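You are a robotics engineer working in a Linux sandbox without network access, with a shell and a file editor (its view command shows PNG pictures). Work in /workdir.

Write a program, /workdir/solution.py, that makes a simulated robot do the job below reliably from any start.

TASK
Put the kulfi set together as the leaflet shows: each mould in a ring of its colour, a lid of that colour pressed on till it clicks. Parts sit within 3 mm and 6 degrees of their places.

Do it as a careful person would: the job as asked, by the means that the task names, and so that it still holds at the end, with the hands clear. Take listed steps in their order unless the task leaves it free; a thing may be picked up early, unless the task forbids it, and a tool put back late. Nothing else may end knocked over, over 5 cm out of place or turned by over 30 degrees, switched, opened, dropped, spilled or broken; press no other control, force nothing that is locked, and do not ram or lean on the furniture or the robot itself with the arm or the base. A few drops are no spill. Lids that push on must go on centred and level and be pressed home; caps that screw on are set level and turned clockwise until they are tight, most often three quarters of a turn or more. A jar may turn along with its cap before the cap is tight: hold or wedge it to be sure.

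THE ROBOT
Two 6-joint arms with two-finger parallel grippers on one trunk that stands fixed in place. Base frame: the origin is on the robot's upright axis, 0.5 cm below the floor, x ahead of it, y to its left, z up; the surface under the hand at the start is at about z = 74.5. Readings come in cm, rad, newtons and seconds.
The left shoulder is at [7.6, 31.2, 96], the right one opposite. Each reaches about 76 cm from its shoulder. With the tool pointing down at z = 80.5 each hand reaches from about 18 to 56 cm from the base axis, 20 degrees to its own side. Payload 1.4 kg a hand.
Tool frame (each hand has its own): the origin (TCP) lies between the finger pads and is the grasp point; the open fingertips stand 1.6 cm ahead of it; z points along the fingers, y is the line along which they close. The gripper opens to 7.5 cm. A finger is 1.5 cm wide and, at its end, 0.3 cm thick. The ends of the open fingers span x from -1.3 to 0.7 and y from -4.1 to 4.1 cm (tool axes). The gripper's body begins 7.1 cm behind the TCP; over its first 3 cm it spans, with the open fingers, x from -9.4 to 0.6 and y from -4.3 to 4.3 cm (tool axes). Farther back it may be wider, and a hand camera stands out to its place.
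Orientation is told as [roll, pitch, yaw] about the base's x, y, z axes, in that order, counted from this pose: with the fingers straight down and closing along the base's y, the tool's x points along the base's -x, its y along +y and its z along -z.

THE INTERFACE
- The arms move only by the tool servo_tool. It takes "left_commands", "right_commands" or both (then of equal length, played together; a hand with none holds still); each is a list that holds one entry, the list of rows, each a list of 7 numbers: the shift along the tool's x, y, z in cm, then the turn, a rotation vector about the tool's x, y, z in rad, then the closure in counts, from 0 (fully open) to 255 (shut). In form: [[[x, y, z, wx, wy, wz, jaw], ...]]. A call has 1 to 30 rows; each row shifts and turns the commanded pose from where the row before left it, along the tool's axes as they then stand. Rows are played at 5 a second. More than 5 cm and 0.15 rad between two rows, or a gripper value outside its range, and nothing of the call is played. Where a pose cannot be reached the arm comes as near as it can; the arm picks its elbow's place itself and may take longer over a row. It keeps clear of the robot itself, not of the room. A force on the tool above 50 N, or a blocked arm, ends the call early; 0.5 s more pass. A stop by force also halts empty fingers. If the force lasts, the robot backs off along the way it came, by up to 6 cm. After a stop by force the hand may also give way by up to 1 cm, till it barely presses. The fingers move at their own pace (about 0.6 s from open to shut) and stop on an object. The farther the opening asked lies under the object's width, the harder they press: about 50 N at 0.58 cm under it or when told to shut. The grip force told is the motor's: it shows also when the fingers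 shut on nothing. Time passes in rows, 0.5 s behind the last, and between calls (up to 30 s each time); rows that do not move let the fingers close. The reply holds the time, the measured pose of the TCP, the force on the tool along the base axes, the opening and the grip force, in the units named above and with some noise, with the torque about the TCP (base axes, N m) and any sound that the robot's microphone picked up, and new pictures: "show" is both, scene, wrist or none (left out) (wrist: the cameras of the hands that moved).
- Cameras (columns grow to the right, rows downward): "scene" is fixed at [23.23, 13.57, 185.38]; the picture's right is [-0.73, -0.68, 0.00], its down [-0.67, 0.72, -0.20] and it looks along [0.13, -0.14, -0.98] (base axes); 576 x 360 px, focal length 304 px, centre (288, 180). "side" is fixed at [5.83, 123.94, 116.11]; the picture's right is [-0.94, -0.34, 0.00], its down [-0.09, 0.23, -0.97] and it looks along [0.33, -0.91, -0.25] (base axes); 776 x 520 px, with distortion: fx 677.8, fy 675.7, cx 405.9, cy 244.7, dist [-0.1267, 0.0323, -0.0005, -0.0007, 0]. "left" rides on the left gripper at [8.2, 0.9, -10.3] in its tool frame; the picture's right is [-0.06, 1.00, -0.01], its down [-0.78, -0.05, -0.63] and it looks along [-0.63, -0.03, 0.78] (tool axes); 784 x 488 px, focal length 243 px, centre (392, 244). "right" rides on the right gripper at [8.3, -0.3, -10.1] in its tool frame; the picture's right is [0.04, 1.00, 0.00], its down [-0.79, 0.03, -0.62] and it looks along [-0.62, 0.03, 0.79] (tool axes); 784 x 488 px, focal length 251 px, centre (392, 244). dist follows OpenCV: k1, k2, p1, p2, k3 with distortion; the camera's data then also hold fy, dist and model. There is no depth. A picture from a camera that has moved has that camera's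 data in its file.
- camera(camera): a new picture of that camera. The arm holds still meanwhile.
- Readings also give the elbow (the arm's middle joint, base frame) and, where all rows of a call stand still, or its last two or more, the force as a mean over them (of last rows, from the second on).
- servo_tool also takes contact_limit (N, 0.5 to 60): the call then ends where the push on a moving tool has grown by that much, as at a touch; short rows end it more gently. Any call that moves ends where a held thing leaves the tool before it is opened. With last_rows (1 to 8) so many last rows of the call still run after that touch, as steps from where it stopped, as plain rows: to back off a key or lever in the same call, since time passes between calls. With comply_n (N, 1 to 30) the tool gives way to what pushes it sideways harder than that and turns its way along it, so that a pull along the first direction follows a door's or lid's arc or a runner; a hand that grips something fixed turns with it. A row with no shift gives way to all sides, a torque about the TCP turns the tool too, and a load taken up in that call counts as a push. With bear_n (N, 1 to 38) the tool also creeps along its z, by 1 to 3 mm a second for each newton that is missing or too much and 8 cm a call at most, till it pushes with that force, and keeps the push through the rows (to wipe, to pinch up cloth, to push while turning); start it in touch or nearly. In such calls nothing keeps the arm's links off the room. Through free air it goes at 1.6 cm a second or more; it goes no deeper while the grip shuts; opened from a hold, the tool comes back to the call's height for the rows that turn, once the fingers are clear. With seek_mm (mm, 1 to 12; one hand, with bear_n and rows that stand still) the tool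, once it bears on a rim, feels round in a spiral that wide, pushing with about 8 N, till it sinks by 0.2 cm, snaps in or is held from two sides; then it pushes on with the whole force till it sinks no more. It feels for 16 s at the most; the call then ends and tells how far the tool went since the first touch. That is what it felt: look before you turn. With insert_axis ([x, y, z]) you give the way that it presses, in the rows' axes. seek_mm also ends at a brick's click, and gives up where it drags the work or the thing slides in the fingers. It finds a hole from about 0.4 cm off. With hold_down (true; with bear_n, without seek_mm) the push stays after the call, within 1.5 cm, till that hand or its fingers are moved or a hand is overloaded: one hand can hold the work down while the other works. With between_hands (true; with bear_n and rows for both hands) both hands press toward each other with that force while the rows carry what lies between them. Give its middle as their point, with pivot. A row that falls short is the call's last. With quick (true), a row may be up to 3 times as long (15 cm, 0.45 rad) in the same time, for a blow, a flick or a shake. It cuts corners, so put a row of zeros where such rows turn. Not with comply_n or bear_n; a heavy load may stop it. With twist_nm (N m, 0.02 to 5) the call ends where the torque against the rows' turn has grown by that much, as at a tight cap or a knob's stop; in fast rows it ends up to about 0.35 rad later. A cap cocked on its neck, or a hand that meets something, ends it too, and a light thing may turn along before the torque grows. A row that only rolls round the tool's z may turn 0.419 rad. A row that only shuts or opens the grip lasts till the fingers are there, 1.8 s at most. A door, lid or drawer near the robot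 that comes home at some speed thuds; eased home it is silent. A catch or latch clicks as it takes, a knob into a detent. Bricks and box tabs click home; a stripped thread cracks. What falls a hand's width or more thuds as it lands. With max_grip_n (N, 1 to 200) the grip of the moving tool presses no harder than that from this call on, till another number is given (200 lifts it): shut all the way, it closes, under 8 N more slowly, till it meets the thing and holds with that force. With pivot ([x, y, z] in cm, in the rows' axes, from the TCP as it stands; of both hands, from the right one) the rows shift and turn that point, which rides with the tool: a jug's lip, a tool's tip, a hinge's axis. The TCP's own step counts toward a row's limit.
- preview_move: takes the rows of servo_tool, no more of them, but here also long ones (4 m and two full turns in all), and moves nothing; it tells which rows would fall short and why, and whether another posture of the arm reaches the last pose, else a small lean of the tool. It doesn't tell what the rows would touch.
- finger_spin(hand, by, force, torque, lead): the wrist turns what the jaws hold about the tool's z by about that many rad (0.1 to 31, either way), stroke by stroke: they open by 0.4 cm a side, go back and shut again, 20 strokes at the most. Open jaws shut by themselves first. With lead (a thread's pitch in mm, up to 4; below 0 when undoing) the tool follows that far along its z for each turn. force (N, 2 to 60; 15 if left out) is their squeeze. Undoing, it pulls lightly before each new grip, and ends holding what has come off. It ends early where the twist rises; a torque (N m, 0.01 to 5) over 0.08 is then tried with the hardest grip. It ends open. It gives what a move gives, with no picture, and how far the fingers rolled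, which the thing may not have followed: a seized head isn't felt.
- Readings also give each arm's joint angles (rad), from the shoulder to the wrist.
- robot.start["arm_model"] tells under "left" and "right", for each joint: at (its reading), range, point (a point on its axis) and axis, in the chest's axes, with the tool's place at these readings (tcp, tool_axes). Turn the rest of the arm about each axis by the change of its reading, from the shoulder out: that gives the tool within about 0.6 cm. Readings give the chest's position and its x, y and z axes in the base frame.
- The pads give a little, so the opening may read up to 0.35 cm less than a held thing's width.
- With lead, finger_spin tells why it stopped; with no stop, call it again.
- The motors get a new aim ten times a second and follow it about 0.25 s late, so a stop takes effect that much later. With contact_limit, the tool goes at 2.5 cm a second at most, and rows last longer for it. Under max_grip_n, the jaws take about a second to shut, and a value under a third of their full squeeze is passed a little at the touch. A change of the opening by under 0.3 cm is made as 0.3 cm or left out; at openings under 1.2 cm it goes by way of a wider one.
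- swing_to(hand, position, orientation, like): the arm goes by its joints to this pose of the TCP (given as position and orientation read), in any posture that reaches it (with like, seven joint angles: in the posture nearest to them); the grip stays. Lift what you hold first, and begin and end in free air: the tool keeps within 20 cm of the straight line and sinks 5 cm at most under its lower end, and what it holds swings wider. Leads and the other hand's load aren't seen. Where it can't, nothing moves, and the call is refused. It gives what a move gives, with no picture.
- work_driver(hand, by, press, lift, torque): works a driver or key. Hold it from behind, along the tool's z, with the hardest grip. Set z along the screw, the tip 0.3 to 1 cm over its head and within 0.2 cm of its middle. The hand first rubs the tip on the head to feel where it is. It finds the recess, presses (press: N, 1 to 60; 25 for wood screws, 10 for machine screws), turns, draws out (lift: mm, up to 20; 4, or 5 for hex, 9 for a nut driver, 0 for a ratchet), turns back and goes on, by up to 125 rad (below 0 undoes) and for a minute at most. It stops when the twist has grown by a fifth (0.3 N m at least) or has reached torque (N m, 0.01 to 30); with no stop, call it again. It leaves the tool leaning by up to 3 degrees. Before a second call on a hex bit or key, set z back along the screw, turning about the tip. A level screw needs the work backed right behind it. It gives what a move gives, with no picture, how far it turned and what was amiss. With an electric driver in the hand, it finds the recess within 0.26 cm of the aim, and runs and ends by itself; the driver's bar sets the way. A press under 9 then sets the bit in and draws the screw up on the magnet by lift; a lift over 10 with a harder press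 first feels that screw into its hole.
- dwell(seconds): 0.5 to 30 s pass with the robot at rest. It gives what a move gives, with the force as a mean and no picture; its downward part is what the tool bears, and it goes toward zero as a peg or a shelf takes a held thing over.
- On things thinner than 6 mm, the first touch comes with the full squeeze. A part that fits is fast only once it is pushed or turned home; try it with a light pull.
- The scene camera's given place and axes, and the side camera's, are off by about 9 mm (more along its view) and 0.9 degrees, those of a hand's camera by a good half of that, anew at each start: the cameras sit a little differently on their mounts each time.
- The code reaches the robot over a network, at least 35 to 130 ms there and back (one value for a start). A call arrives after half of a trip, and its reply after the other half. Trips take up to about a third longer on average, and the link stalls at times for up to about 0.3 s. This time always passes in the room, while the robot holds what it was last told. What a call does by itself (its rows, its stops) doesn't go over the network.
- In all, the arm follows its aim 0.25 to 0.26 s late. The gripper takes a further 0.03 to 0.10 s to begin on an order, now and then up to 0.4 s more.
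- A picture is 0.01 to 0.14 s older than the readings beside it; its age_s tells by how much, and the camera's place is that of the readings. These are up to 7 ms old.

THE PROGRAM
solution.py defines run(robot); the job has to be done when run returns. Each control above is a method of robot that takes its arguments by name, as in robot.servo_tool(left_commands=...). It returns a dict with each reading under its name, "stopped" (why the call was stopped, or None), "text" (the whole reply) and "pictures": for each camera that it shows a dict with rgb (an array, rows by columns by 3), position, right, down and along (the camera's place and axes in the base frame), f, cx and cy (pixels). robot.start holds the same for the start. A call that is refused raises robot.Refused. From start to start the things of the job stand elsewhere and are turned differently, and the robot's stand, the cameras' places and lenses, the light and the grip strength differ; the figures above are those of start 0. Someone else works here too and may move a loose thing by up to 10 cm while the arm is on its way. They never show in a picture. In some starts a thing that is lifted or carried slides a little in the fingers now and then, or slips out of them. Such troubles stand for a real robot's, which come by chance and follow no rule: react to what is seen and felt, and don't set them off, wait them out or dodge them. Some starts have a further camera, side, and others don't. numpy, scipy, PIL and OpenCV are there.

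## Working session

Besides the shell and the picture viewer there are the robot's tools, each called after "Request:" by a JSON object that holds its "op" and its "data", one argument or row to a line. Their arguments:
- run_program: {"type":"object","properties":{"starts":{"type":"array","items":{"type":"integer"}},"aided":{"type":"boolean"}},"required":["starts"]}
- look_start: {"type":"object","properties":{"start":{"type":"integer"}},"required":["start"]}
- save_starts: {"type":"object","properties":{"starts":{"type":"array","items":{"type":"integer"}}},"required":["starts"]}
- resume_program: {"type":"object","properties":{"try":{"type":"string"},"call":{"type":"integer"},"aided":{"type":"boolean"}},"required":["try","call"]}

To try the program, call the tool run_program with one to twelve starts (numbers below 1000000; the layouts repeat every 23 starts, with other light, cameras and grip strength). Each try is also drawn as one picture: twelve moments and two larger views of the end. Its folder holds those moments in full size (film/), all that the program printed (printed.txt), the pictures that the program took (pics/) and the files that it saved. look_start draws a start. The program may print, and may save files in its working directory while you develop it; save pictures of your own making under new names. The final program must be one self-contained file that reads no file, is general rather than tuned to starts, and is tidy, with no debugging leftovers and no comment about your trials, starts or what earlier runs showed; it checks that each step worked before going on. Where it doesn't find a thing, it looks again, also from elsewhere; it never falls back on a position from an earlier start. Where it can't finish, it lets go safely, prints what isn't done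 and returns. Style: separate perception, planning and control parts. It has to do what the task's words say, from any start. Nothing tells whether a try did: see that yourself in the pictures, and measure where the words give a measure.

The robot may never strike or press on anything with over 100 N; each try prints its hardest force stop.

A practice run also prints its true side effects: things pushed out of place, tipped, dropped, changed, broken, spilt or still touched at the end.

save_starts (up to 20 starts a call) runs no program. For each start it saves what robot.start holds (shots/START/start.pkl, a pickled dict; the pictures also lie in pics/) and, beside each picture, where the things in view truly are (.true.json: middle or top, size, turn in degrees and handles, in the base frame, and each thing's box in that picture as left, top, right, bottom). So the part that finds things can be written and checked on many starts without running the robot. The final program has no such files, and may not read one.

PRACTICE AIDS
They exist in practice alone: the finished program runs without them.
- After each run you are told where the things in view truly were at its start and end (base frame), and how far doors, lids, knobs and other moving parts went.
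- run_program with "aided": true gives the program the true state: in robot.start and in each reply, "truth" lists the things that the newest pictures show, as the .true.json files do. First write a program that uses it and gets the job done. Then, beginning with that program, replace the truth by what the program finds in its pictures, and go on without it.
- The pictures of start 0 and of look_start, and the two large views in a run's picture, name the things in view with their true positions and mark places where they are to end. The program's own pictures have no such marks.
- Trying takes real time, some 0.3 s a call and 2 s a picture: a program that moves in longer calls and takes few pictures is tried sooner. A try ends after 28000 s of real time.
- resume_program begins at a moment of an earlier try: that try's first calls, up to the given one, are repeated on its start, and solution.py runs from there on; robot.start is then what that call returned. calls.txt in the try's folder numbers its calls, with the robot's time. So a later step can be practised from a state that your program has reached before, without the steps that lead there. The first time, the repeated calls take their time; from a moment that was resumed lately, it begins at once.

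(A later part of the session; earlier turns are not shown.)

```bash
cd /workdir && cat src/a_head.py src/b_world.py
```

```text
"""Put the kulfi set together: moulds into the rings of their colour, then lids on till they click.

Parts of this file: geometry, world model, perception, planning, control, the job.
Lengths are in cm, angles in rad, poses are 4 x 4 matrices in the base frame.
"""
import itertools
from collections import Counter
from dataclasses import dataclass

import cv2
import numpy as np
from scipy import ndimage
from scipy.spatial.transform import Rotation

HANDS = {"left": 1, "right": -1}
UP = np.array([0.0, 0.0, 1.0])
DEG = np.pi / 180


# ======================================================================================
# Geometry
# ======================================================================================

def unit(vectors):
    return vectors / np.maximum(np.linalg.norm(vectors, axis=-1, keepdims=True), 1e-20)


def turn(vector):
    return cv2.Rodrigues(np.asarray(vector, float))[0]


def turn_vector(matrix):
    return Rotation.from_matrix(matrix).as_rotvec()


def pose(rotation=np.eye(3), position=(0, 0, 0)):
    result = np.eye(4)
    result[:3, :3], result[:3, 3] = rotation, position
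    return result


def inverse(frame):
    return pose(frame[:3, :3].T, -frame[:3, :3].T @ frame[:3, 3])


def apply(frame, points):
    return np.asarray(points) @ frame[:3, :3].T + frame[:3, 3]


def shifted(frame, shift):
    return pose(frame[:3, :3], frame[:3, 3] + shift)


def nudged(frame, twist):
    """The frame shifted by twist[:3] and turned about its own origin by twist[3:]."""
    return pose(turn(twist[3:]) @ frame[:3, :3], frame[:3, 3] + twist[:3])


def twist_between(start, end):
    return np.r_[end[:3, 3] - start[:3, 3], turn_vector(end[:3, :3] @ start[:3, :3].T)]


def swing(start, end):
    """The shortest turn that takes one unit vector to another."""
    axis = np.cross(start, end)
    return turn(unit(axis) * np.arctan2(np.linalg.norm(axis), start @ end))


def lean_of(frame):
    return float(np.arccos(np.clip(frame[2, 2], -1, 1)))


def bearing(vector):
    return float(np.arctan2(vector[1], vector[0]))


def ramp(value, low, high):
    return np.clip((value - low) / (high - low), 0, 1)


FINGERS_DOWN = np.diag([-1.0, 1.0, -1.0])


def hand_turn(heading, tilt):
    """Tool axes with the fingers closing level and tilted from straight down toward a heading."""
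    return turn(UP * heading) @ turn([0, -tilt, 0]) @ FINGERS_DOWN


class Kinematics:
    """One arm's chain of six joints, as the robot describes it."""

    JOINTS = [0, 1, 3, 4, 5, 6]
    RESERVE, LEAST_ELBOW_BEND = 0.08, 0.42

    def __init__(self, start, hand):
        model = start["arm_model"][hand]
        chest = pose(np.array(start["chest axes"]).T, start["chest position"])
        self.home = np.array(model["at"])[self.JOINTS]
        low, high = np.array(model["range"])[self.JOINTS].T
        self.low, self.high = low + self.RESERVE, high - self.RESERVE
        self.low[2] = self.LEAST_ELBOW_BEND
        self.points = apply(chest, np.array(model["point"])[self.JOINTS])
        axes = np.array(model["axis"])[self.JOINTS] @ chest[:3, :3].T
        self.axes = axes / np.linalg.norm(axes, axis=1, keepdims=True)
        tool = Rotation.from_matrix(chest[:3, :3] @ np.array(model["tool_axes"]).T)
        self.home_tool = pose(tool.as_matrix(), apply(chest, model["tcp"]))
        self.foot = self.points[0]

    def chain(self, joints):
        """The tool's pose, and a point on and the direction of each joint's axis."""
        rotation, shift = np.eye(3), np.zeros(3)
        points, axes = np.empty((6, 3)), np.empty((6, 3))
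        for i, angle in enumerate(joints - self.home):
            points[i], axes[i] = rotation @ self.points[i] + shift, rotation @ self.axes[i]
            rotation = rotation @ turn(self.axes[i] * angle)
            shift = points[i] - rotation @ self.points[i]
        return pose(rotation, shift) @ self.home_tool, points, axes

    def tool(self, joints):
        return self.chain(joints)[0]

    def jacobian(self, joints):
        tool, points, axes = self.chain(joints)
        return tool, np.hstack([np.cross(axes, tool[:3, 3] - points), axes]).T

    def solve(self, target, seed=None):
        """Joint angles that give the tool pose, whatever their limits, or None."""
        if seed is None:
            yaw = bearing(target[:3, 3] - self.foot) - bearing(self.points[1] - self.foot)
            seed = [self.home[0] + yaw * self.axes[0, 2], 0.6, 1.4, 0.7, np.pi / 2, 0.0]
        joints = np.array(seed, float)
        for _ in range(16):
            tool, jacobian = self.jacobian(joints)
            error = twist_between(tool, target)
            if np.abs(error).max() < 1e-4:
                return joints
            step = np.linalg.lstsq(jacobian, error, rcond=None)[0]
            joints += step * min(1.0, 0.5 / np.abs(step).max())
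            if joints[2] < 0.02:
                break
        return None

    def reach(self, target, seed=None):
        """Joint angles that give the tool pose well within their limits, or None."""
        joints = self.solve(target, seed)
        if joints is None or np.any(joints < self.low) or np.any(joints > self.high):
            return None
        return joints

    def nearest(self, target, seed):
        """Joint angles for the tool pose, drawn in by as much as the arm is too short for it."""
        points = self.chain(seed)[1]
        inward, bent = unit(points[1] - points[3]), np.maximum(seed, [-9, -9, 0.7, -9, -9, -9])
        low, high = self.low - 0.7 * self.RESERVE, self.high + 0.7 * self.RESERVE
        for pull in np.arange(0, 8, 0.1):
            joints = self.solve(shifted(target, pull * inward), bent)
            if joints is not None and joints[2] > low[2]:
                return np.clip(joints, low, high)
        return seed

    def polar(self, angle, radius, height, tilt, twist=0.0):
        """A tool pose told by bearing and distance from the arm's foot."""
        place = self.foot[:2] + radius * np.array([np.cos(angle), np.sin(angle)])
        return pose(hand_turn(angle + twist, tilt), [*place, height])


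# ======================================================================================
# World model
# ======================================================================================

# Hue, half width of the hue band, least saturation.
COLOURS = {"pink": (340, 23, 0.22), "yellow": (42, 13, 0.55), "green": (120, 30, 0.26)}
# The thin rings blur with the white stand, so they show paler.
RING_SATURATION = {"pink": 0.2, "yellow": 0.32, "green": 0.22}

# The set's proportions; its size is measured at each start.
STAND_HALF = np.array([11.0, 7.0])
STAND_HEIGHT = 4.5
RING_PITCH = 6.984
MOULD_HEIGHT, MOULD_RADIUS = 8.716, 2.197
LID_HEIGHT, LID_RADIUS, LID_SKIRT, KNOB_RADIUS = 2.765, 2.538, 1.055, 0.715
HEIGHTS = {"ring": STAND_HEIGHT, "mould": MOULD_HEIGHT, "lid": LID_HEIGHT}
SEAT_HEIGHT = {"mould": 0.73, "lid": MOULD_HEIGHT - 0.8}

# Convex bodies of revolution, each a list of (radius, height).
PROFILES = {
    "ring": [[(2.887, STAND_HEIGHT - 0.09), (2.887, STAND_HEIGHT)]],
    "mould": [[(1.35, 0), (1.85, 3.6), (MOULD_RADIUS, 6.844), (MOULD_RADIUS, MOULD_HEIGHT)]],
    "lid": [[(LID_RADIUS, 0), (LID_RADIUS, LID_SKIRT)],
            [(KNOB_RADIUS, LID_SKIRT), (KNOB_RADIUS, LID_HEIGHT)]],
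}
RING_PLACES = [RING_PITCH * np.array([column, row]) for column in (-1, 0, 1) for row in (0.5, -0.5)]
PARTS_PER_COLOUR = 2

# How far a part's axis leans when it lies on its side, and leans from which it falls upright.
LYING_LEAN = {"mould": 83 * DEG, "lid": 137 * DEG}
RIGHTING_LEANS = {"mould": [0.0], "lid": np.array([0, 20, 38, 52]) * DEG}

# A finger's outline as its camera sees it, in tool axes, y counted outward from the pad.
FINGER_EDGE = np.array([[-2.65, 0.03, -0.7], [-0.64, -0.02, 1.45], [0.35, 0.02, 1.55],
                        [0.44, 0.26, 1.6], [0.49, 0.73, -1.24], [0.56, 1.94, -4.3]])
FINGER_ROOT = np.array([[1.4, 0, -6.8], [1.0, 2.4, -6.8], [0.7, 2.4, -5.5], [-6.5, 0, -6.8]])

TABLE_GUESS = 74.5
WORK_AREA = np.array([[15.0, -68.0], [86.0, 72.0]])


class Node:
    """A frame that hangs on another one. A fit may move it by basis @ slack, in its own axes."""

    def __init__(self, rest, parent=None):
        self.rest, self.parent = rest, parent
        self.basis, self.slack = np.zeros((6, 6)), np.zeros(6)

    @property
    def frame(self):
        twist = self.basis @ self.slack
        own = self.rest @ pose(turn(twist[3:]), twist[:3])
        return own if self.parent is None else self.parent.frame @ own

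    @property
    def place(self):
        return self.frame[:3, 3]

    def lineage(self):
        return [self] + (self.parent.lineage() if self.parent else [])

    def loosen(self, doubts, pivot=0.0):
        """Go back to rest; allow shifts, and turns about a height on its z, of about these sizes."""
        self.basis, self.slack = np.diag(np.asarray(doubts, float)), np.zeros(6)
        self.basis[:3, 3:] = np.cross(UP * pivot, self.basis[3:, 3:].T).T
        return self

    def hang(self, parent, frame=None):
        """Come to rest on a parent, at the given pose or else at the present one."""
        frame = self.frame if frame is None else frame
        self.parent, self.slack = parent, np.zeros_like(self.slack)
        self.rest = frame if parent is None else inverse(parent.frame) @ frame
        return self

    def settle(self):
        return self.hang(self.parent)


class Body(Node):
    """A ring, mould or lid. Its z is its axis; its origin is its foot, for a ring on the table."""

    def __init__(self, kind, colour, rest, parent):
        super().__init__(rest, parent)
        self.kind, self.colour = self.sort = kind, colour
        self.clicked = False   # a lid has been heard to snap on
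        self.askew = False     # it is on its seat, but not as it should be
        self.doubted = False   # it has been looked for once because a picture lacked it
        self.fumbles = 0       # setbacks since it was gripped

    def __str__(self):
        return f"{self.colour} {self.kind}"

    @property
    def seated(self):
        return isinstance(self.parent, Body)

    @property
    def middle(self):
        return PROFILES[self.kind][0][-1][1] / 2

    @property
    def centre(self):
        return apply(self.frame, UP * self.middle)

    @property
    def stray(self):
        """Whether a loose part lies otherwise than upright on the table."""
        return lean_of(self.rest) > DEG or abs(self.rest[2, 3]) > 0.01

    def loosen_on_table(self, doubt):
        """Let it slide on the table; a stray part may also lie a little otherwise."""
        if self.stray:
            return self.loosen([doubt] * 3 + [doubt / 5] * 2 + [0], self.middle)
        return self.loosen([doubt, doubt, 0, 0, 0, 0])

    def loosen_in_hand(self, share):
        """Let it slide along the pads, and swing about the place where they hold it."""
        doubts = np.array([0.3, 0.08, 0.3, 1.5 * DEG, 4 * DEG, 0])
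        return self.loosen(share * doubts, HEIGHTS[self.kind] - 1.0)

    def loosen_in_seat(self, lean):
        return self.loosen(np.array([2, 2, 4, 1, 1, 0]) * lean, self.middle)


class World:
    """Where everything is believed to be."""

    def __init__(self):
        self.scale = 1.0
        self.table = Node(pose(position=UP * TABLE_GUESS))
        self.stand = Node(pose(), self.table)
        self.bodies = []
        self.clutter = None
        self.mishaps = []      # poses of a hand at which something went wrong

    @property
    def level(self):
        return self.table.place[2]

    def of(self, kind, colour=None):
        return [b for b in self.bodies if b.kind == kind and colour in (None, b.colour)]

    def load_of(self, node):
        return next((b for b in self.bodies if b.parent is node), None)

    def root(self, body):
        """The stand for whatever sits in it, else the body itself."""
        return self.stand if self.stand in body.lineage() else body

    def loose(self):
        return [b for b in self.bodies if b.parent is self.table]

    def missing(self):
        return [(kind, colour) for kind in ("mould", "lid") for colour in COLOURS
                if len(self.of(kind, colour)) < PARTS_PER_COLOUR]

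    def forget(self, body):
        self.bodies = [b for b in self.bodies if body not in b.lineage()]

    def seat(self, kind):
        """Where a part of this kind rests, seen from the ring or mould that carries it."""
        return pose(position=UP * SEAT_HEIGHT[kind] * self.scale)

    def surface(self, kind):
        return np.concatenate([lathe(profile) for profile in PROFILES[kind]]) * self.scale

    def resting_pose(self, kind, heading, lean):
        """A part that leans toward a heading, with its middle over the origin, touching z = 0."""
        rotation = turn(UP * heading) @ turn([0, lean, 0])
        points = self.surface(kind) @ rotation.T
        return pose(rotation, [*-points.mean(0)[:2], -points[:, 2].min()])

    def profiles(self, body):
        """The body's convex pieces, without what is hidden inside the stand."""
        first = int(body.kind == "mould" and body.seated)
        return [np.array(profile[first:]) * self.scale for profile in PROFILES[body.kind]]

    def stand_corners(self):
        corners = [(*(STAND_HALF * signs), z) for signs in itertools.product((-1, 1), repeat=2)
                   for z in (0, STAND_HEIGHT)]
        return apply(self.stand.frame, np.array(corners) * self.scale)

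    def resize(self, scale):
        for body in self.bodies:
            if self.stand in body.lineage():
                body.rest[:3, 3] *= scale / self.scale
        self.scale = scale


def grid_over(area, step):
    """The centres of square cells over a rectangle, indexed by x and then y."""
    return np.stack(np.meshgrid(*(np.arange(low, high, step) for low, high in area.T),
                                indexing="ij"), axis=-1)


def lathe(profile, count=64):
    angles = np.arange(count) * 2 * np.pi / count
    circle = np.column_stack([np.cos(angles), np.sin(angles), np.zeros(count)])
    return np.concatenate([circle * radius + UP * height for radius, height in profile])


def on_finger(points, side, width):
    return (points + [0, width / 2, 0]) * [1, side, 1]
```

```bash
cd /workdir && cat src/e_control.py src/f_job.py
```

```text
# ======================================================================================
# Control
# ======================================================================================

class Setback(Exception):
    """A step did not work out; the job looks again and goes on from what it then sees."""


class Arm:
    """One arm with its hand camera. Poses are true ones; the arm corrects for its readings' errors."""

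    FULL_OPENING, MOST_LAG, MOST_STEERING = 7.5, 2.0, 1.2 * DEG
    STIFFNESS = np.array([80, 80, 80, 12, 12, 12])  # N m per rad
    LOST_MOTION = np.array([0, 1.5, 1.5, 5.5, 0, 0]) * DEG  # what friction swallows at a reversal
    TOUCH, PRESS_STEP, HARDEST_PRESS = 4.0, 3.0, 36.0  # N
    JOINT_DOUBTS = np.array([1, 1.5, 1.5, 2, 2, 2]) * DEG

    def __init__(self, robot, hand):
        self.robot, self.hand, self.side = robot, hand, HANDS[hand]
        self.chain = Kinematics(robot.start, hand)
        self.model = Node(pose())
        self.model.slack = np.zeros(18)
        self.tool = Node(pose(), self.model)
        self.opening, self.handling, self.clicks = self.FULL_OPENING, None, 0
        self.note(robot.start)
        self.aim, self.aim_known = self.read, True
        self.mount = inverse(self.read) @ camera_pose(robot.start["pictures"][hand])

    def note(self, reply):
        told = Rotation.from_euler("xyz", reply[f"{self.hand}_orientation"]).as_matrix()
        self.read = pose(told @ FINGERS_DOWN, reply[f"{self.hand}_position"])
        self.joints = np.array(reply[f"{self.hand}_joint angles"])[Kinematics.JOINTS]
        self.width = reply[f"{self.hand}_gripper_width"]
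        self.push = reply[f"{self.hand}_wrist_force"][2]
        self.clicks += any(sound in str(reply.get("heard")) for sound in ("snap", "click"))
        self.model.rest, self.model.basis = self.read, self.error_basis(self.joints)[1]

    def error_basis(self, joints):
        """How offsets of the joints, the foot and the hand, and sag, would move the tool."""
        tool, jacobian = self.chain.jacobian(joints)
        sag = jacobian[:, 1:4] * jacobian[2, 1:4] * DEG / 30
        moves = np.hstack([jacobian * self.JOINT_DOUBTS, sag, 0.5 * np.eye(6, 3)])
        return tool, np.hstack([np.kron(np.eye(2), tool[:3, :3].T) @ moves,
                                np.diag([0.5] * 3 + [1.5 * DEG] * 3)])

    def true_pose(self, joints):
        tool, basis = self.error_basis(joints)
        twist = basis @ self.model.slack
        return tool @ pose(turn(twist[3:]), twist[:3])

    def reach(self, target, seed=None):
        """The joint readings at which the tool truly has this pose, or None."""
        joints = self.chain.solve(target, seed)
        if joints is None:
            return None
        misreading = inverse(self.true_pose(joints)) @ self.chain.tool(joints)
        return self.chain.reach(target @ misreading, joints)

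    def send(self, aims, still=0, **options):
        """Lead the commanded pose through these poses, then hold it for some rows.

        Rows are relative, so none may fall short, or the commanded pose would no longer be known.
        """
        jaw = float(np.clip(255 * (1 - self.opening / self.FULL_OPENING), 0, 255))
        rows, joints = [], self.joints
        for aim in aims:
            joints = self.chain.nearest(aim, joints)
            way = twist_between(self.aim, self.chain.tool(joints))
            count = 1 + int(max(np.linalg.norm(way[:3]) / 3.5, np.linalg.norm(way[3:]) / 0.12))
            for _ in range(count):
                step = inverse(self.aim) @ nudged(self.aim, way / count)
                rows.append([*step[:3, 3].tolist(), *turn_vector(step[:3, :3]).tolist(), jaw])
                self.aim = nudged(self.aim, way / count)
        rows += [[0, 0, 0, 0, 0, 0, jaw]] * still
        for first in range(0, len(rows), 30):
            commands = {f"{self.hand}_commands": [rows[first:first + 30]]}
            try:
                reply = self.robot.servo_tool(**commands, **options)
                self.note(reply)
                trouble = reply["stopped"]
            except self.robot.Refused as refusal:
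                trouble = f"refused to move: {refusal}"
            if trouble:
                self.aim, self.aim_known = self.read, False
                raise Setback(f"the arm {trouble.split(';')[0]}")

    def follow(self, postures):
        """Go through free air, at the end of which the tool rests about where it is commanded."""
        self.send([self.chain.tool(joints) for joints in postures[1:]], still=1)
        if not self.aim_known or np.linalg.norm((self.aim - self.read)[:3, 3]) > self.MOST_LAG:
            goal, self.aim, self.aim_known = self.aim, self.read, True
            self.send([goal], still=1)

    def shift(self, way, step=1.0):
        count = 1 + int(np.linalg.norm(way) / step)
        self.send([shifted(self.aim, way * (i + 1) / count) for i in range(count)])

    def correct(self, goal):
        """Make up for most of what the tool's pose lacks, in free air."""
        error = twist_between(self.tool.frame, goal)
        self.send([nudged(self.aim, error * share) for share in (0.5, 1)])

    def run_up(self, high, low):
        """The posture from which to reach `high`, so that no joint reverses on the way to `low`."""
        return np.clip(high - np.sign(low - high) * self.LOST_MOTION, self.chain.low, self.chain.high)

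    def glide(self, goal, point, tolerance, gate=0.0):
        """Sink onto the goal in small steps, or till something is touched; tell how high it ends.

        The readings steer a point of the tool, so that friction can't hold it off its line. Before
        that point sinks through a gate, so high over the goal, it waits to be within the tolerance.
        """
        heights, pushes, sinks = [], [], []
        while True:
            height = (apply(self.tool.frame, point) - apply(goal, point))[2]
            in_gate = point + goal[2, :3] * max(0.0, gate - height)
            error = (apply(goal, in_gate) - apply(self.tool.frame, in_gate))[:2]
            heights.append(height)
            pushes.append(self.push)
            stalled = len(sinks) > 1 and heights[-3] - height <= 0.5 * sum(sinks[-2:])
            leeway = height - gate - (0.25 if gate else -0.2)
            off_line = np.linalg.norm(error) > max(tolerance, 0.25 * leeway)
            wait = off_line and leeway > 0 and sinks.count(0) < 10
            if stalled and np.mean(pushes[-2:]) > self.TOUCH or len(sinks) > 45:
                return height
            if height < 0.12 and not wait:
                return height
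            sinks.append(0 if wait else np.clip(0.3 * height, 0.25, 0.8))
            gain = 0 if gate and height < gate / 2 else 0.6
            self.send([shifted(self.aim, np.r_[self.steering(gain * error), -sinks[-1]])])

    def steering(self, way):
        """A level step, cut short where the joints would turn so far that one that sticks upsets it."""
        turns = np.linalg.solve(self.chain.jacobian(self.joints)[1], np.r_[way, np.zeros(4)])
        return way / max(1.0, abs(turns).max() / self.MOST_STEERING)

    def grip(self, handling):
        self.handling = handling
        self.set_fingers(0, max_grip_n=handling.force)

    def set_fingers(self, opening, **options):
        self.opening = min(opening, self.FULL_OPENING)
        self.send([], still=3 if opening else 6, **options)

    def press(self):
        """Push straight down, ever harder, till something clicks; then ease off.

        The joints are springs, so each is aimed beyond its place by what the force will bend it.
        """
        resting = self.chain.solve(self.aim, self.joints)
        resting = self.joints if resting is None else resting
        place, clicks, jacobian = self.tool.place, self.clicks, self.chain.jacobian(self.joints)[1]
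        per_newton = -jacobian[2] / 100 / self.STIFFNESS
        joints = resting
        for _ in np.arange(0, 1.3 * self.HARDEST_PRESS, self.PRESS_STEP):
            drift = np.r_[(place - self.tool.place)[:2], np.zeros(4)]
            if self.clicks > clicks or self.push > self.HARDEST_PRESS or np.linalg.norm(drift) > 0.6:
                break
            step = self.PRESS_STEP * per_newton + np.linalg.solve(jacobian, drift)
            self.send([self.chain.tool(joints + share * step) for share in (0.5, 1)])
            joints = joints + step
        self.send([self.chain.tool(eased) for eased in np.linspace(joints, resting, 8)[1:]])

    def shoot(self, lasting=False):
        """A picture from the hand. A lasting one keeps its pose when the arm moves on."""
        carrier = self.tool
        if lasting:
            model = Node(self.read)
            model.basis, model.slack = self.model.basis, self.model.slack
            carrier = Node(pose(), model)
        shot = Shot(self.robot.camera(camera=self.hand)["pictures"][self.hand], carrier, self.mount)
        shot.hide_gripper(self.width)
        return shot


# ======================================================================================
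# The job
# ======================================================================================

class Job:
    TRIES_PER_STEP, MOST_MOVES = 8, 45

    def __init__(self, robot):
        self.robot, self.world = robot, World()
        self.arms = [Arm(robot, hand) for hand in HANDS]
        self.working = None
        self.eye = camera_pose(robot.start["pictures"]["scene"])

    # ----- moving about -----

    def hover(self, arm, goal, most, least):
        """Travel to as high over the goal as the arm reaches within these limits; tell how high."""
        low = arm.reach(goal)
        for height in np.arange(most, least, -1.0):
            high = arm.reach(shifted(goal, UP * height))
            if high is not None and low is not None:
                start = arm.run_up(high, low)
                arm.follow([*plan_route(self.world, arm, start), *np.linspace(start, high, 4)])
                return height
        raise Setback(f"the {arm.hand} hand can't reach its goal")

    def rise_to(self, arm, spec):
        arm.follow(plan_route(self.world, arm, arm.chain.reach(high_pose(arm, spec))))

    def use(self, arm):
        """Give one arm, or none, the table to itself."""
        if self.working not in (None, arm):
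            self.rise_to(self.working, PARKED)
        self.working = arm

    def holds(self, arm):
        return -0.6 < arm.width - arm.handling.width * self.world.scale < 0.9

    # ----- looking -----

    def overhead(self, eye):
        return Shot(self.robot.camera(camera="scene")["pictures"]["scene"], Node(eye))

    def survey(self):
        """Find the set and the clutter, and calibrate the cameras and the arms on the set."""
        world, sidelong = World(), []
        for arm in self.arms:
            arm.model.slack[:] = 0
            arm.shift(UP * max(0.0, 101 - arm.read[2, 3]), step=2)
            outward = arm.side * bearing(arm.read[:3, 3] - arm.chain.foot) / DEG
            self.rise_to(arm, (outward, *PARKED[1:]))
            self.rise_to(arm, PARKED)
        overhead = self.overhead(self.eye)
        for arm in self.arms:
            self.use(arm)
            shots = []
            for spec in LOOKOUTS:
                self.rise_to(arm, spec)
                shots.append(arm.shoot(lasting=True))
            arm.mount = find_mount(shots, arm.width)
            for shot in shots:
                shot.mount = arm.mount
                shot.hide_gripper(arm.width)
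            sidelong += shots
        self.use(None)
        if not calibrate(world, overhead, sidelong):
            raise Setback("the stand is not to be seen")
        before, after = (merit(evidence(world, [shot])[world.stand])
                         for shot in (overhead, self.overhead(overhead.frame)))
        if after < before - 0.3:
            raise Setback("the stand was moved while it was measured")
        world.clutter = Clutter(world, overhead, sidelong)
        self.world, self.eye = world, overhead.frame

    def look_again(self):
        """Bring the world up to date, from more and more places while something is missing."""
        first = self.working or self.arms[0]
        rounds = [[(first, LOOKOUTS[2])]]
        rounds += [[(arm, spec) for spec in LOOKOUTS]
                   for arm in sorted(self.arms, key=lambda arm: arm is not first)]
        shots = []
        for lookouts in rounds:
            for arm, spec in lookouts:
                self.use(arm)
                self.rise_to(arm, spec)
                shots.append(arm.shoot(lasting=True))
            if refresh(self.world, self.overhead(self.eye), shots):
                return

    def watch(self, arm, target, slide=1.0):
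        """Take a picture from the hand; make sure of the load, the target and their neighbours."""
        world, shot = self.world, arm.shoot()
        load = world.load_of(arm.tool)
        tilt = load and tilt_in_hand(load)
        counts = track(world, shot, target, target if target and target.askew else None, slide)
        if load and not self.holds(arm):
            raise Setback(f"the {load} has left the fingers")
        if load and target and not confirmed(counts[load], 0.5):
            raise Setback(f"the {load} can't be made out in the fingers")
        if load and abs(tilt_in_hand(load) - tilt) > 12 * DEG:
            raise Setback(f"the {load} has swung in the fingers")
        if target and not confirmed(counts[world.root(target)], 0.6):
            raise Setback(f"the {target} is not where it was")
        for part in world.loose():
            near = np.linalg.norm((part.place - arm.tool.place)[:2]) < 20
            if near and refuted(counts[part]) and not part.doubted:
                part.doubted = True
                raise Setback(f"a {part} nearby is not where it was")
        return shot, counts

    def inspect(self, arm, part):
        """Look whether a seated part sits as it should, and any other that seems not to."""
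        shot, counts = self.watch(arm, part)
        for body in [b for b in self.world.bodies if b.seated and self.world.stand in b.lineage()]:
            if body in part.lineage() or counts[body][1] >= 20 and not confirmed(counts[body]):
                if refuted(check_seat(self.world, shot, body)) and body is part:
                    self.world.forget(part)
                    raise Setback(f"the {part} has not stayed in its place")

    # ----- handling -----

    def approach(self, arm, target, goal, point, high, low):
        """Come down over a goal that is worked out anew after a picture at each of two heights."""
        high = self.hover(arm, goal(), max(high, low + 2), low + 0.5)
        self.watch(arm, target)
        arm.correct(shifted(goal(), UP * max(high - 1, low + 0.5)))
        if arm.glide(shifted(goal(), UP * low), point, tolerance=0.4) > 0.5:
            raise Setback(f"something is in the way over the {target or 'table'}")
        self.watch(arm, target, slide=0.3)

    def pick(self, part, stance):
        arm, world, handling = stance.arm, self.world, stance.handling

        def goal():
            return stance.grip(world, part.frame)

        self.use(arm)
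        opening = arm.opening = min(handling.width * world.scale + handling.room, arm.FULL_OPENING)
        top = max(apply(b.frame, world.surface(b.kind))[:, 2].max() for b in world.bodies
                  if part in b.lineage())
        self.approach(arm, part, goal, FINGERTIP, handling.hover, top + 1.3 - apply(goal(), FINGERTIP)[2])
        height = arm.glide(shifted(goal(), 0.1 * UP), FINGERTIP, tolerance=0.25)
        aside = (apply(arm.tool.frame, FINGERTIP) - apply(goal(), FINGERTIP))[:2]
        if height > 0.4 or np.linalg.norm(aside) > 0.7:
            raise Setback(f"the fingers did not get round the {part}")
        arm.grip(handling)
        if not self.holds(arm):
            arm.set_fingers(opening)
            raise Setback(f"the fingers missed the {part}")

    def put_on_table(self, part, stance):
        arm, world = stance.arm, self.world

        def goal():
            return carrying_pose(part.rest, stance.frame, stance.grip(world, stance.frame)[:3, :3])

        self.approach(arm, None, goal, part.rest[:3, 3], stance.handling.hover, 2.0)
        if arm.glide(shifted(goal(), -0.2 * UP), part.rest[:3, 3], tolerance=1.0, gate=1.5) > 2.5:
            raise Setback(f"the {part} did not get down to the table")
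        lying = lean_of(stance.frame) > 60 * DEG
        part.hang(world.table, part.frame if lying else pose(position=[*part.place[:2], world.level]))
        self.let_go(arm)
        self.watch(arm, part)

    def put_on_seat(self, part, stance, seat):
        """Lower the held part into its place; if it catches, try again a little nearer or farther."""
        arm, world, handling = stance.arm, self.world, stance.handling

        def goal(aside=0.0):
            rest = pose(position=(seat.frame @ world.seat(part.kind))[:3, 3] + aside)
            return carrying_pose(part.rest, rest, hand_turn(stance.heading, stance.tilt))

        depth = (HEIGHTS[seat.kind] - SEAT_HEIGHT[part.kind]) * world.scale
        high = max(handling.hover, HEIGHTS[part.kind] * world.scale + 2)
        clicks, ahead = arm.clicks, turn(UP * stance.heading)[:, 0]
        for aside in handling.play * np.array([0, -1.2, 1.2]):
            self.approach(arm, seat, goal, part.rest[:3, 3], high, depth + 1.6)
            if arm.glide(goal(aside * ahead), part.rest[:3, 3], handling.play, depth) < 0.4:
                part.hang(seat, seat.frame @ world.seat(part.kind))
                return self.fasten(arm, part, clicks)
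            arm.shift(UP * high)
            if seat.seated:
                self.inspect(arm, seat)
            if seat.askew:
                break
        raise Setback(f"the {part} did not go down into its place")

    def fasten(self, arm, part, clicks):
        """Press a seated lid unless it has clicked since that count; let go; look at the result."""
        try:
            if part.kind == "lid" and arm.clicks == clicks:
                arm.press()
        finally:
            part.clicked, part.askew = part.kind == "lid" and arm.clicks > clicks, False
            self.let_go(arm)
        self.inspect(arm, part)

    def let_go(self, arm):
        arm.set_fingers(arm.width + arm.handling.release)
        arm.shift(UP * (arm.handling.hover + 1))

    # ----- the course of the job -----

    def held(self):
        return self.working and self.world.load_of(self.working.tool)

    def plan(self, step):
        world, held = self.world, self.held()
        if held:
            held.fumbles += 1
            fits = step and held.sort == (step.kind, step.colour) and held.fumbles < 3
            seat = step.seat if fits and not world.load_of(step.seat) else None
            return plan_held(world, self.working, self.working.handling, held, seat)
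        parts = parts_for(world, step)
        if not parts:
            raise Setback(f"no {step.colour} {step.kind} is at hand")
        if step.seat:
            return plan_seating(world, self.arms, parts, step.seat)
        return cheapest(plan_righting(world, self.arms, part) for part in parts)

    def carry_out(self, transfer):
        if transfer.cost > HIGHEST_COST:
            raise Setback("there is no safe way to make the next move")
        part, arm = transfer.part, transfer.take.arm
        if part is not self.held():
            self.pick(part, transfer.take)
            if part.seated and not part.askew:
                return self.fasten(arm, part, arm.clicks)
            part.hang(arm.tool, held_pose(arm.tool.frame, part.frame))
            part.askew, part.fumbles = False, 0
            arm.shift(UP * arm.handling.hover)
        if transfer.seat:
            self.put_on_seat(part, transfer.put, transfer.seat)
        else:
            self.put_on_table(part, transfer.put)

    def back_off(self):
        arm = self.working
        if arm and arm.tool.place[2] < self.world.level + 16:
            arm.shift(5 * UP)

    def recover(self):
        """Get the hand clear, and see how things stand."""
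        if self.working:
            self.world.mishaps.append(self.working.tool.frame)
        if self.held() and not self.holds(self.working):
            self.world.forget(self.held())
        self.back_off()
        self.look_again()

    def assemble(self):
        """Work through the open steps; the last moves are kept for putting down what is held."""
        tries, troubled = Counter(), bool(self.world.missing())
        for move in range(self.MOST_MOVES + 3):
            try:
                if troubled:
                    self.recover()
                steps = [step for step in open_steps(self.world) if tries[step] < self.TRIES_PER_STEP]
                step = steps[0] if steps and move < self.MOST_MOVES else None
                if not step and not self.held():
                    return
                tries[step] += 1
                self.carry_out(self.plan(step))
                troubled = False
            except Setback as setback:
                print(f"Looking again, as {setback}.")
                troubled = True

    def withdraw(self):
        self.back_off()
        self.use(None)


def insist(action, tries=3):
    """Repeat an action till it goes through without a setback; tell whether it did."""
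    for _ in range(tries):
        try:
            action()
            return True
        except Setback as setback:
            print(f"A try failed, as {setback}.")
    return False


def run(robot):
    job = Job(robot)
    if insist(job.survey):
        job.assemble()
    else:
        print("Not done: the set was not found, so nothing is put together.")
    insist(job.withdraw)
    for step in open_steps(job.world):
        print(f"Not done: {step}.")
```

```bash
cd /workdir && cat dev.py; cat exp/sum.py; ls runs/028_start39; cat runs/028_start39/printed.txt | cut -c1-200 | head -150
```

```text
# ---------------- development wrapper ----------------
import json, pickle, time, traceback
np.set_printoptions(precision=2, suppress=True, linewidth=220)
_T=[];_S=[];_N=[0];_last={};_job=[None]
def _p(*a): _T.append('%4d '%_N[0]+' '.join(str(x) for x in a))
def _jl(a,r):
    q=np.array(r[a.hand+'_joint angles'])[Kinematics.JOINTS];c=a.chain.solve(a.aim,q)
    return '' if c is None else 'dq '+' '.join('%.1f'%x for x in (q-c)/DEG)
class _Robot:
    def __init__(s,r): s.r=r;s.start=r.start;s.Refused=r.Refused
    def __getattr__(s,n):
        def f(**k):
            r=getattr(s.r,n)(**k);_N[0]+=1;_last.update(r)
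            if n=='servo_tool':
                h='left' if 'left_commands' in k else 'right';a=[a for a in _job[0].arms if a.hand==h][0]
                _p('      mv',h[0],len(k[h+'_commands'][0]),np.array(r[h+'_position']),'lag',np.array(r[h+'_position'])-a.aim[:3,3],'F',np.array(r[h+'_wrist_force']).round().astype(int),'w',r[h+'_gripper_width'],_jl(a,r),r['stopped'] or '',r.get('heard') or '',{x:y for x,y in k.items() if x in('bear_n','seek_mm')} or '')
                if r['stopped'] or r.get('heard'): _p('  !!',r['stopped'],r.get('heard'))
            return r
        return f
def _wrap(owner,name,after=None,before=None):
    g=owner if isinstance(owner,dict) else None;f=g[name] if g else getattr(owner,name)
    def w(*a,**k):
        if before: before(*a,**k)
        t=time.process_time();r=f(*a,**k)
        if after: after(r,time.process_time()-t,*a,**k)
        return r
    if g: g[name]=w
    else: setattr(owner,name,w)
def _st(s): return '%s t%.0f h%.0f c%.1f'%(s.arm.hand,(s.tilt or 0)/DEG,(s.heading or 0)/DEG,s.cost)
def _snap(world,shots,extra):
    c,world.clutter=world.clutter,None
    _S.append((_N[0],pickle.dumps((world,[(s.carrier,s.mount,s.focal,s.n,getattr(s,'w',None)) for s in shots],extra,_last.get('truth')))));world.clutter=c
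def _tr(r,t,world,shot,target,*a,**k):
    load=world.load_of(shot.carrier);tw=lambda n:n.basis@n.slack/([1]*3+[DEG]*3)
    o=['   track cam',tw(shot.carrier)]
    if target: o+=['tgt',target.place,'%d/%d'%tuple(r[target]),'%d/%d'%tuple(r[world.root(target)])]
    if target and target.seated: o+=['seat' if k else 'lean',tw(target)[:5]]
    if load: o+=['load',load.rest[:3,3],round(np.arctan2(-load.rest[0,2],-load.rest[2,2])/DEG,1),'%d/%d'%tuple(r[load])]
    if load and _last.get('truth'):
        c=[t for t in _last['truth'] if t['name'].endswith(load.kind)]
        if c: t=min(c,key=lambda t:np.linalg.norm(t['centre']-apply(load.frame,[0,0,t['size'][2]/2])));o+=['tilt',round(lean_of(load.frame)/DEG,1),t['tilt']]
    o+=['REFUTED %s %s'%(b,c) for b,c in r.items() if refuted(c) and b is not world.stand and b.kind!='ring']
    _p(*o)
def _world(r,t,world,*a,**k):
    _p('WORLD',r,'%.1fs s %.4f z %.2f stand'%(t,world.scale,world.level),world.stand.place[:2],round(bearing(world.stand.frame[:,0])/DEG,1),' '.join('%s%s%s%s'%(b.colour[0],b.kind[0],b.place[:2].round(1),'STRAY z%.1f l%.0f h%.0f'%(b.rest[2,3],lean_of(b.rest)/DEG,bearing(b.rest[:3,2])/DEG) if b.stray else '') for b in world.loose()),world.missing())
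_G=globals()
import sys,types
_m=sys.modules['lib']=types.ModuleType('lib')
for _c in (World,Node,Body): _c.__module__='lib';setattr(_m,_c.__name__,_c)
_wrap(Shot,'__init__',before=lambda s,*a:setattr(s,'n',_N[0]))
_wrap(Shot,'hide_gripper',before=lambda s,w:setattr(s,'w',w))
_wrap(_G,'track',_tr,lambda world,shot,target,*a,**k:_snap(world,[shot],target))
_wrap(_G,'calibrate',_world,lambda world,o,s:_snap(world,[o,*s],'calibrate'))
_wrap(_G,'refresh',_world,lambda world,o,s,**k:_snap(world,[o,*s],'refresh'))
_wrap(Job,'plan',lambda r,t,*a:_p('PLAN %.1fs'%t,*([r.part,r.part.place[:2],_st(r.take),'->',_st(r.put),'' if r.seat else 'TABLE %s lean %.0f'%(r.put.frame[:2,3],lean_of(r.put.frame)/DEG),'c%.1f'%r.cost] if r.part else [None])))
_wrap(_G,'check_seat',lambda r,t,w,s,p:p.askew and _p('ASKEW',p))
_wrap(Arm,'glide',lambda r,t,a,goal,p,*x,**k:_p('    glide',twist_between(a.tool.frame@pose(position=p),goal@pose(position=p))/([1]*3+[DEG]*3),'HIGH' if r>.4 else ''))
_wrap(Arm,'press',lambda r,t,a:_p('    press',a.clicks))
_wrap(Job,'inspect',lambda r,t,j,a,p:p.kind=='lid' and not p.clicked and _p('ASKEW no click',p))
_wrap(Setback,'__init__',before=lambda s,m:_p('SETBACK',m))
_wrap(Job,'__init__',before=lambda j,r:_job.__setitem__(0,j))
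_run=run
def run(robot):
    t=time.process_time()
    try:
        _run(_Robot(robot))
    except BaseException:
        _p(traceback.format_exc());print(traceback.format_exc()[-600:])
    if 'truth' in robot.start:
        T=robot.camera(camera='scene')['truth'];json.dump(T,open('end.json','w'))
    print('calls',_N[0],'cpu %.0f'%(time.process_time()-t))
    open('trace.txt','w').write('\n'.join(_T)+'\n');c=_job[0].world.clutter
    pickle.dump((_S,c and c.heights,{k:v for k,v in robot.start.items() if k!='pictures'}),open('snaps.pkl','wb'))
import glob,sys,json,re,numpy as np,os
for d in sorted(sum([glob.glob('/workdir/runs/%s*'%a) for a in sys.argv[1:]],[]),key=lambda d:(d.split('/')[-1][:3],int(d.split('start')[-1].split('_')[0]))):
    if not os.path.exists(d+'/trace.txt'): print(d,'no trace');continue
    T=open(d+'/trace.txt').read().split('\n');o=''
    if os.path.exists(d+'/end.json'):
        E=json.load(open(d+'/end.json'));st=[t for t in E if t['name']=='kulfi stand']
        M=[t for t in E if t['name']=='kulfi mould'];L=[t for t in E if t['name']=='mould lid']
        z=st[0]['centre'][2] if st else 76
        gm=[m for m in M if st and np.linalg.norm(np.subtract(m['centre'],st[0]['centre'])[:2])<9 and m['tilt']<4]
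        gl=[l for l in L if l['tilt']<4 and any(np.linalg.norm(np.subtract(l['centre'],m['centre'])[:2])<.25 for m in gm)]
        o='%s m%d l%d dz %.1f'%('OK  ' if len(gl)==6 else 'FAIL',len(gm),len(gl),np.ptp([l['centre'][2] for l in gl]) if gl else 0)
    F=[int(re.findall(r'F \[([^\]]*)\]',l)[0].split()[2]) for l in T if ' mv ' in l and 'snap' in l]
    ev=[]
    for l in T:
        w=l.split()
        if 'SETBACK' in l: ev.append(w[0]+' '+' '.join(w[2:]).replace('the ','').replace('is not where it was','moved').replace('arm stopped in','')[:60])
        elif 'ASKEW' in l: ev.append(' '.join(w))
        elif 'HIGH' in l: ev.append(w[0]+' HIGH')
        elif 'Traceback' in l: ev.append('CRASH')
    print(d.split('/')[-1],o,T[-2].split()[0] if T[-2] else '','snaps',F,'|','; '.join(ev[:7]),'...%d'%len(ev) if len(ev)>7 else '')
calls.txt
end.json
film
film.png
pics
printed.txt
snaps.pkl
solution.py
trace.txt
Looking again, as a pink lid nearby is not where it was.
calls 699 cpu 43
```

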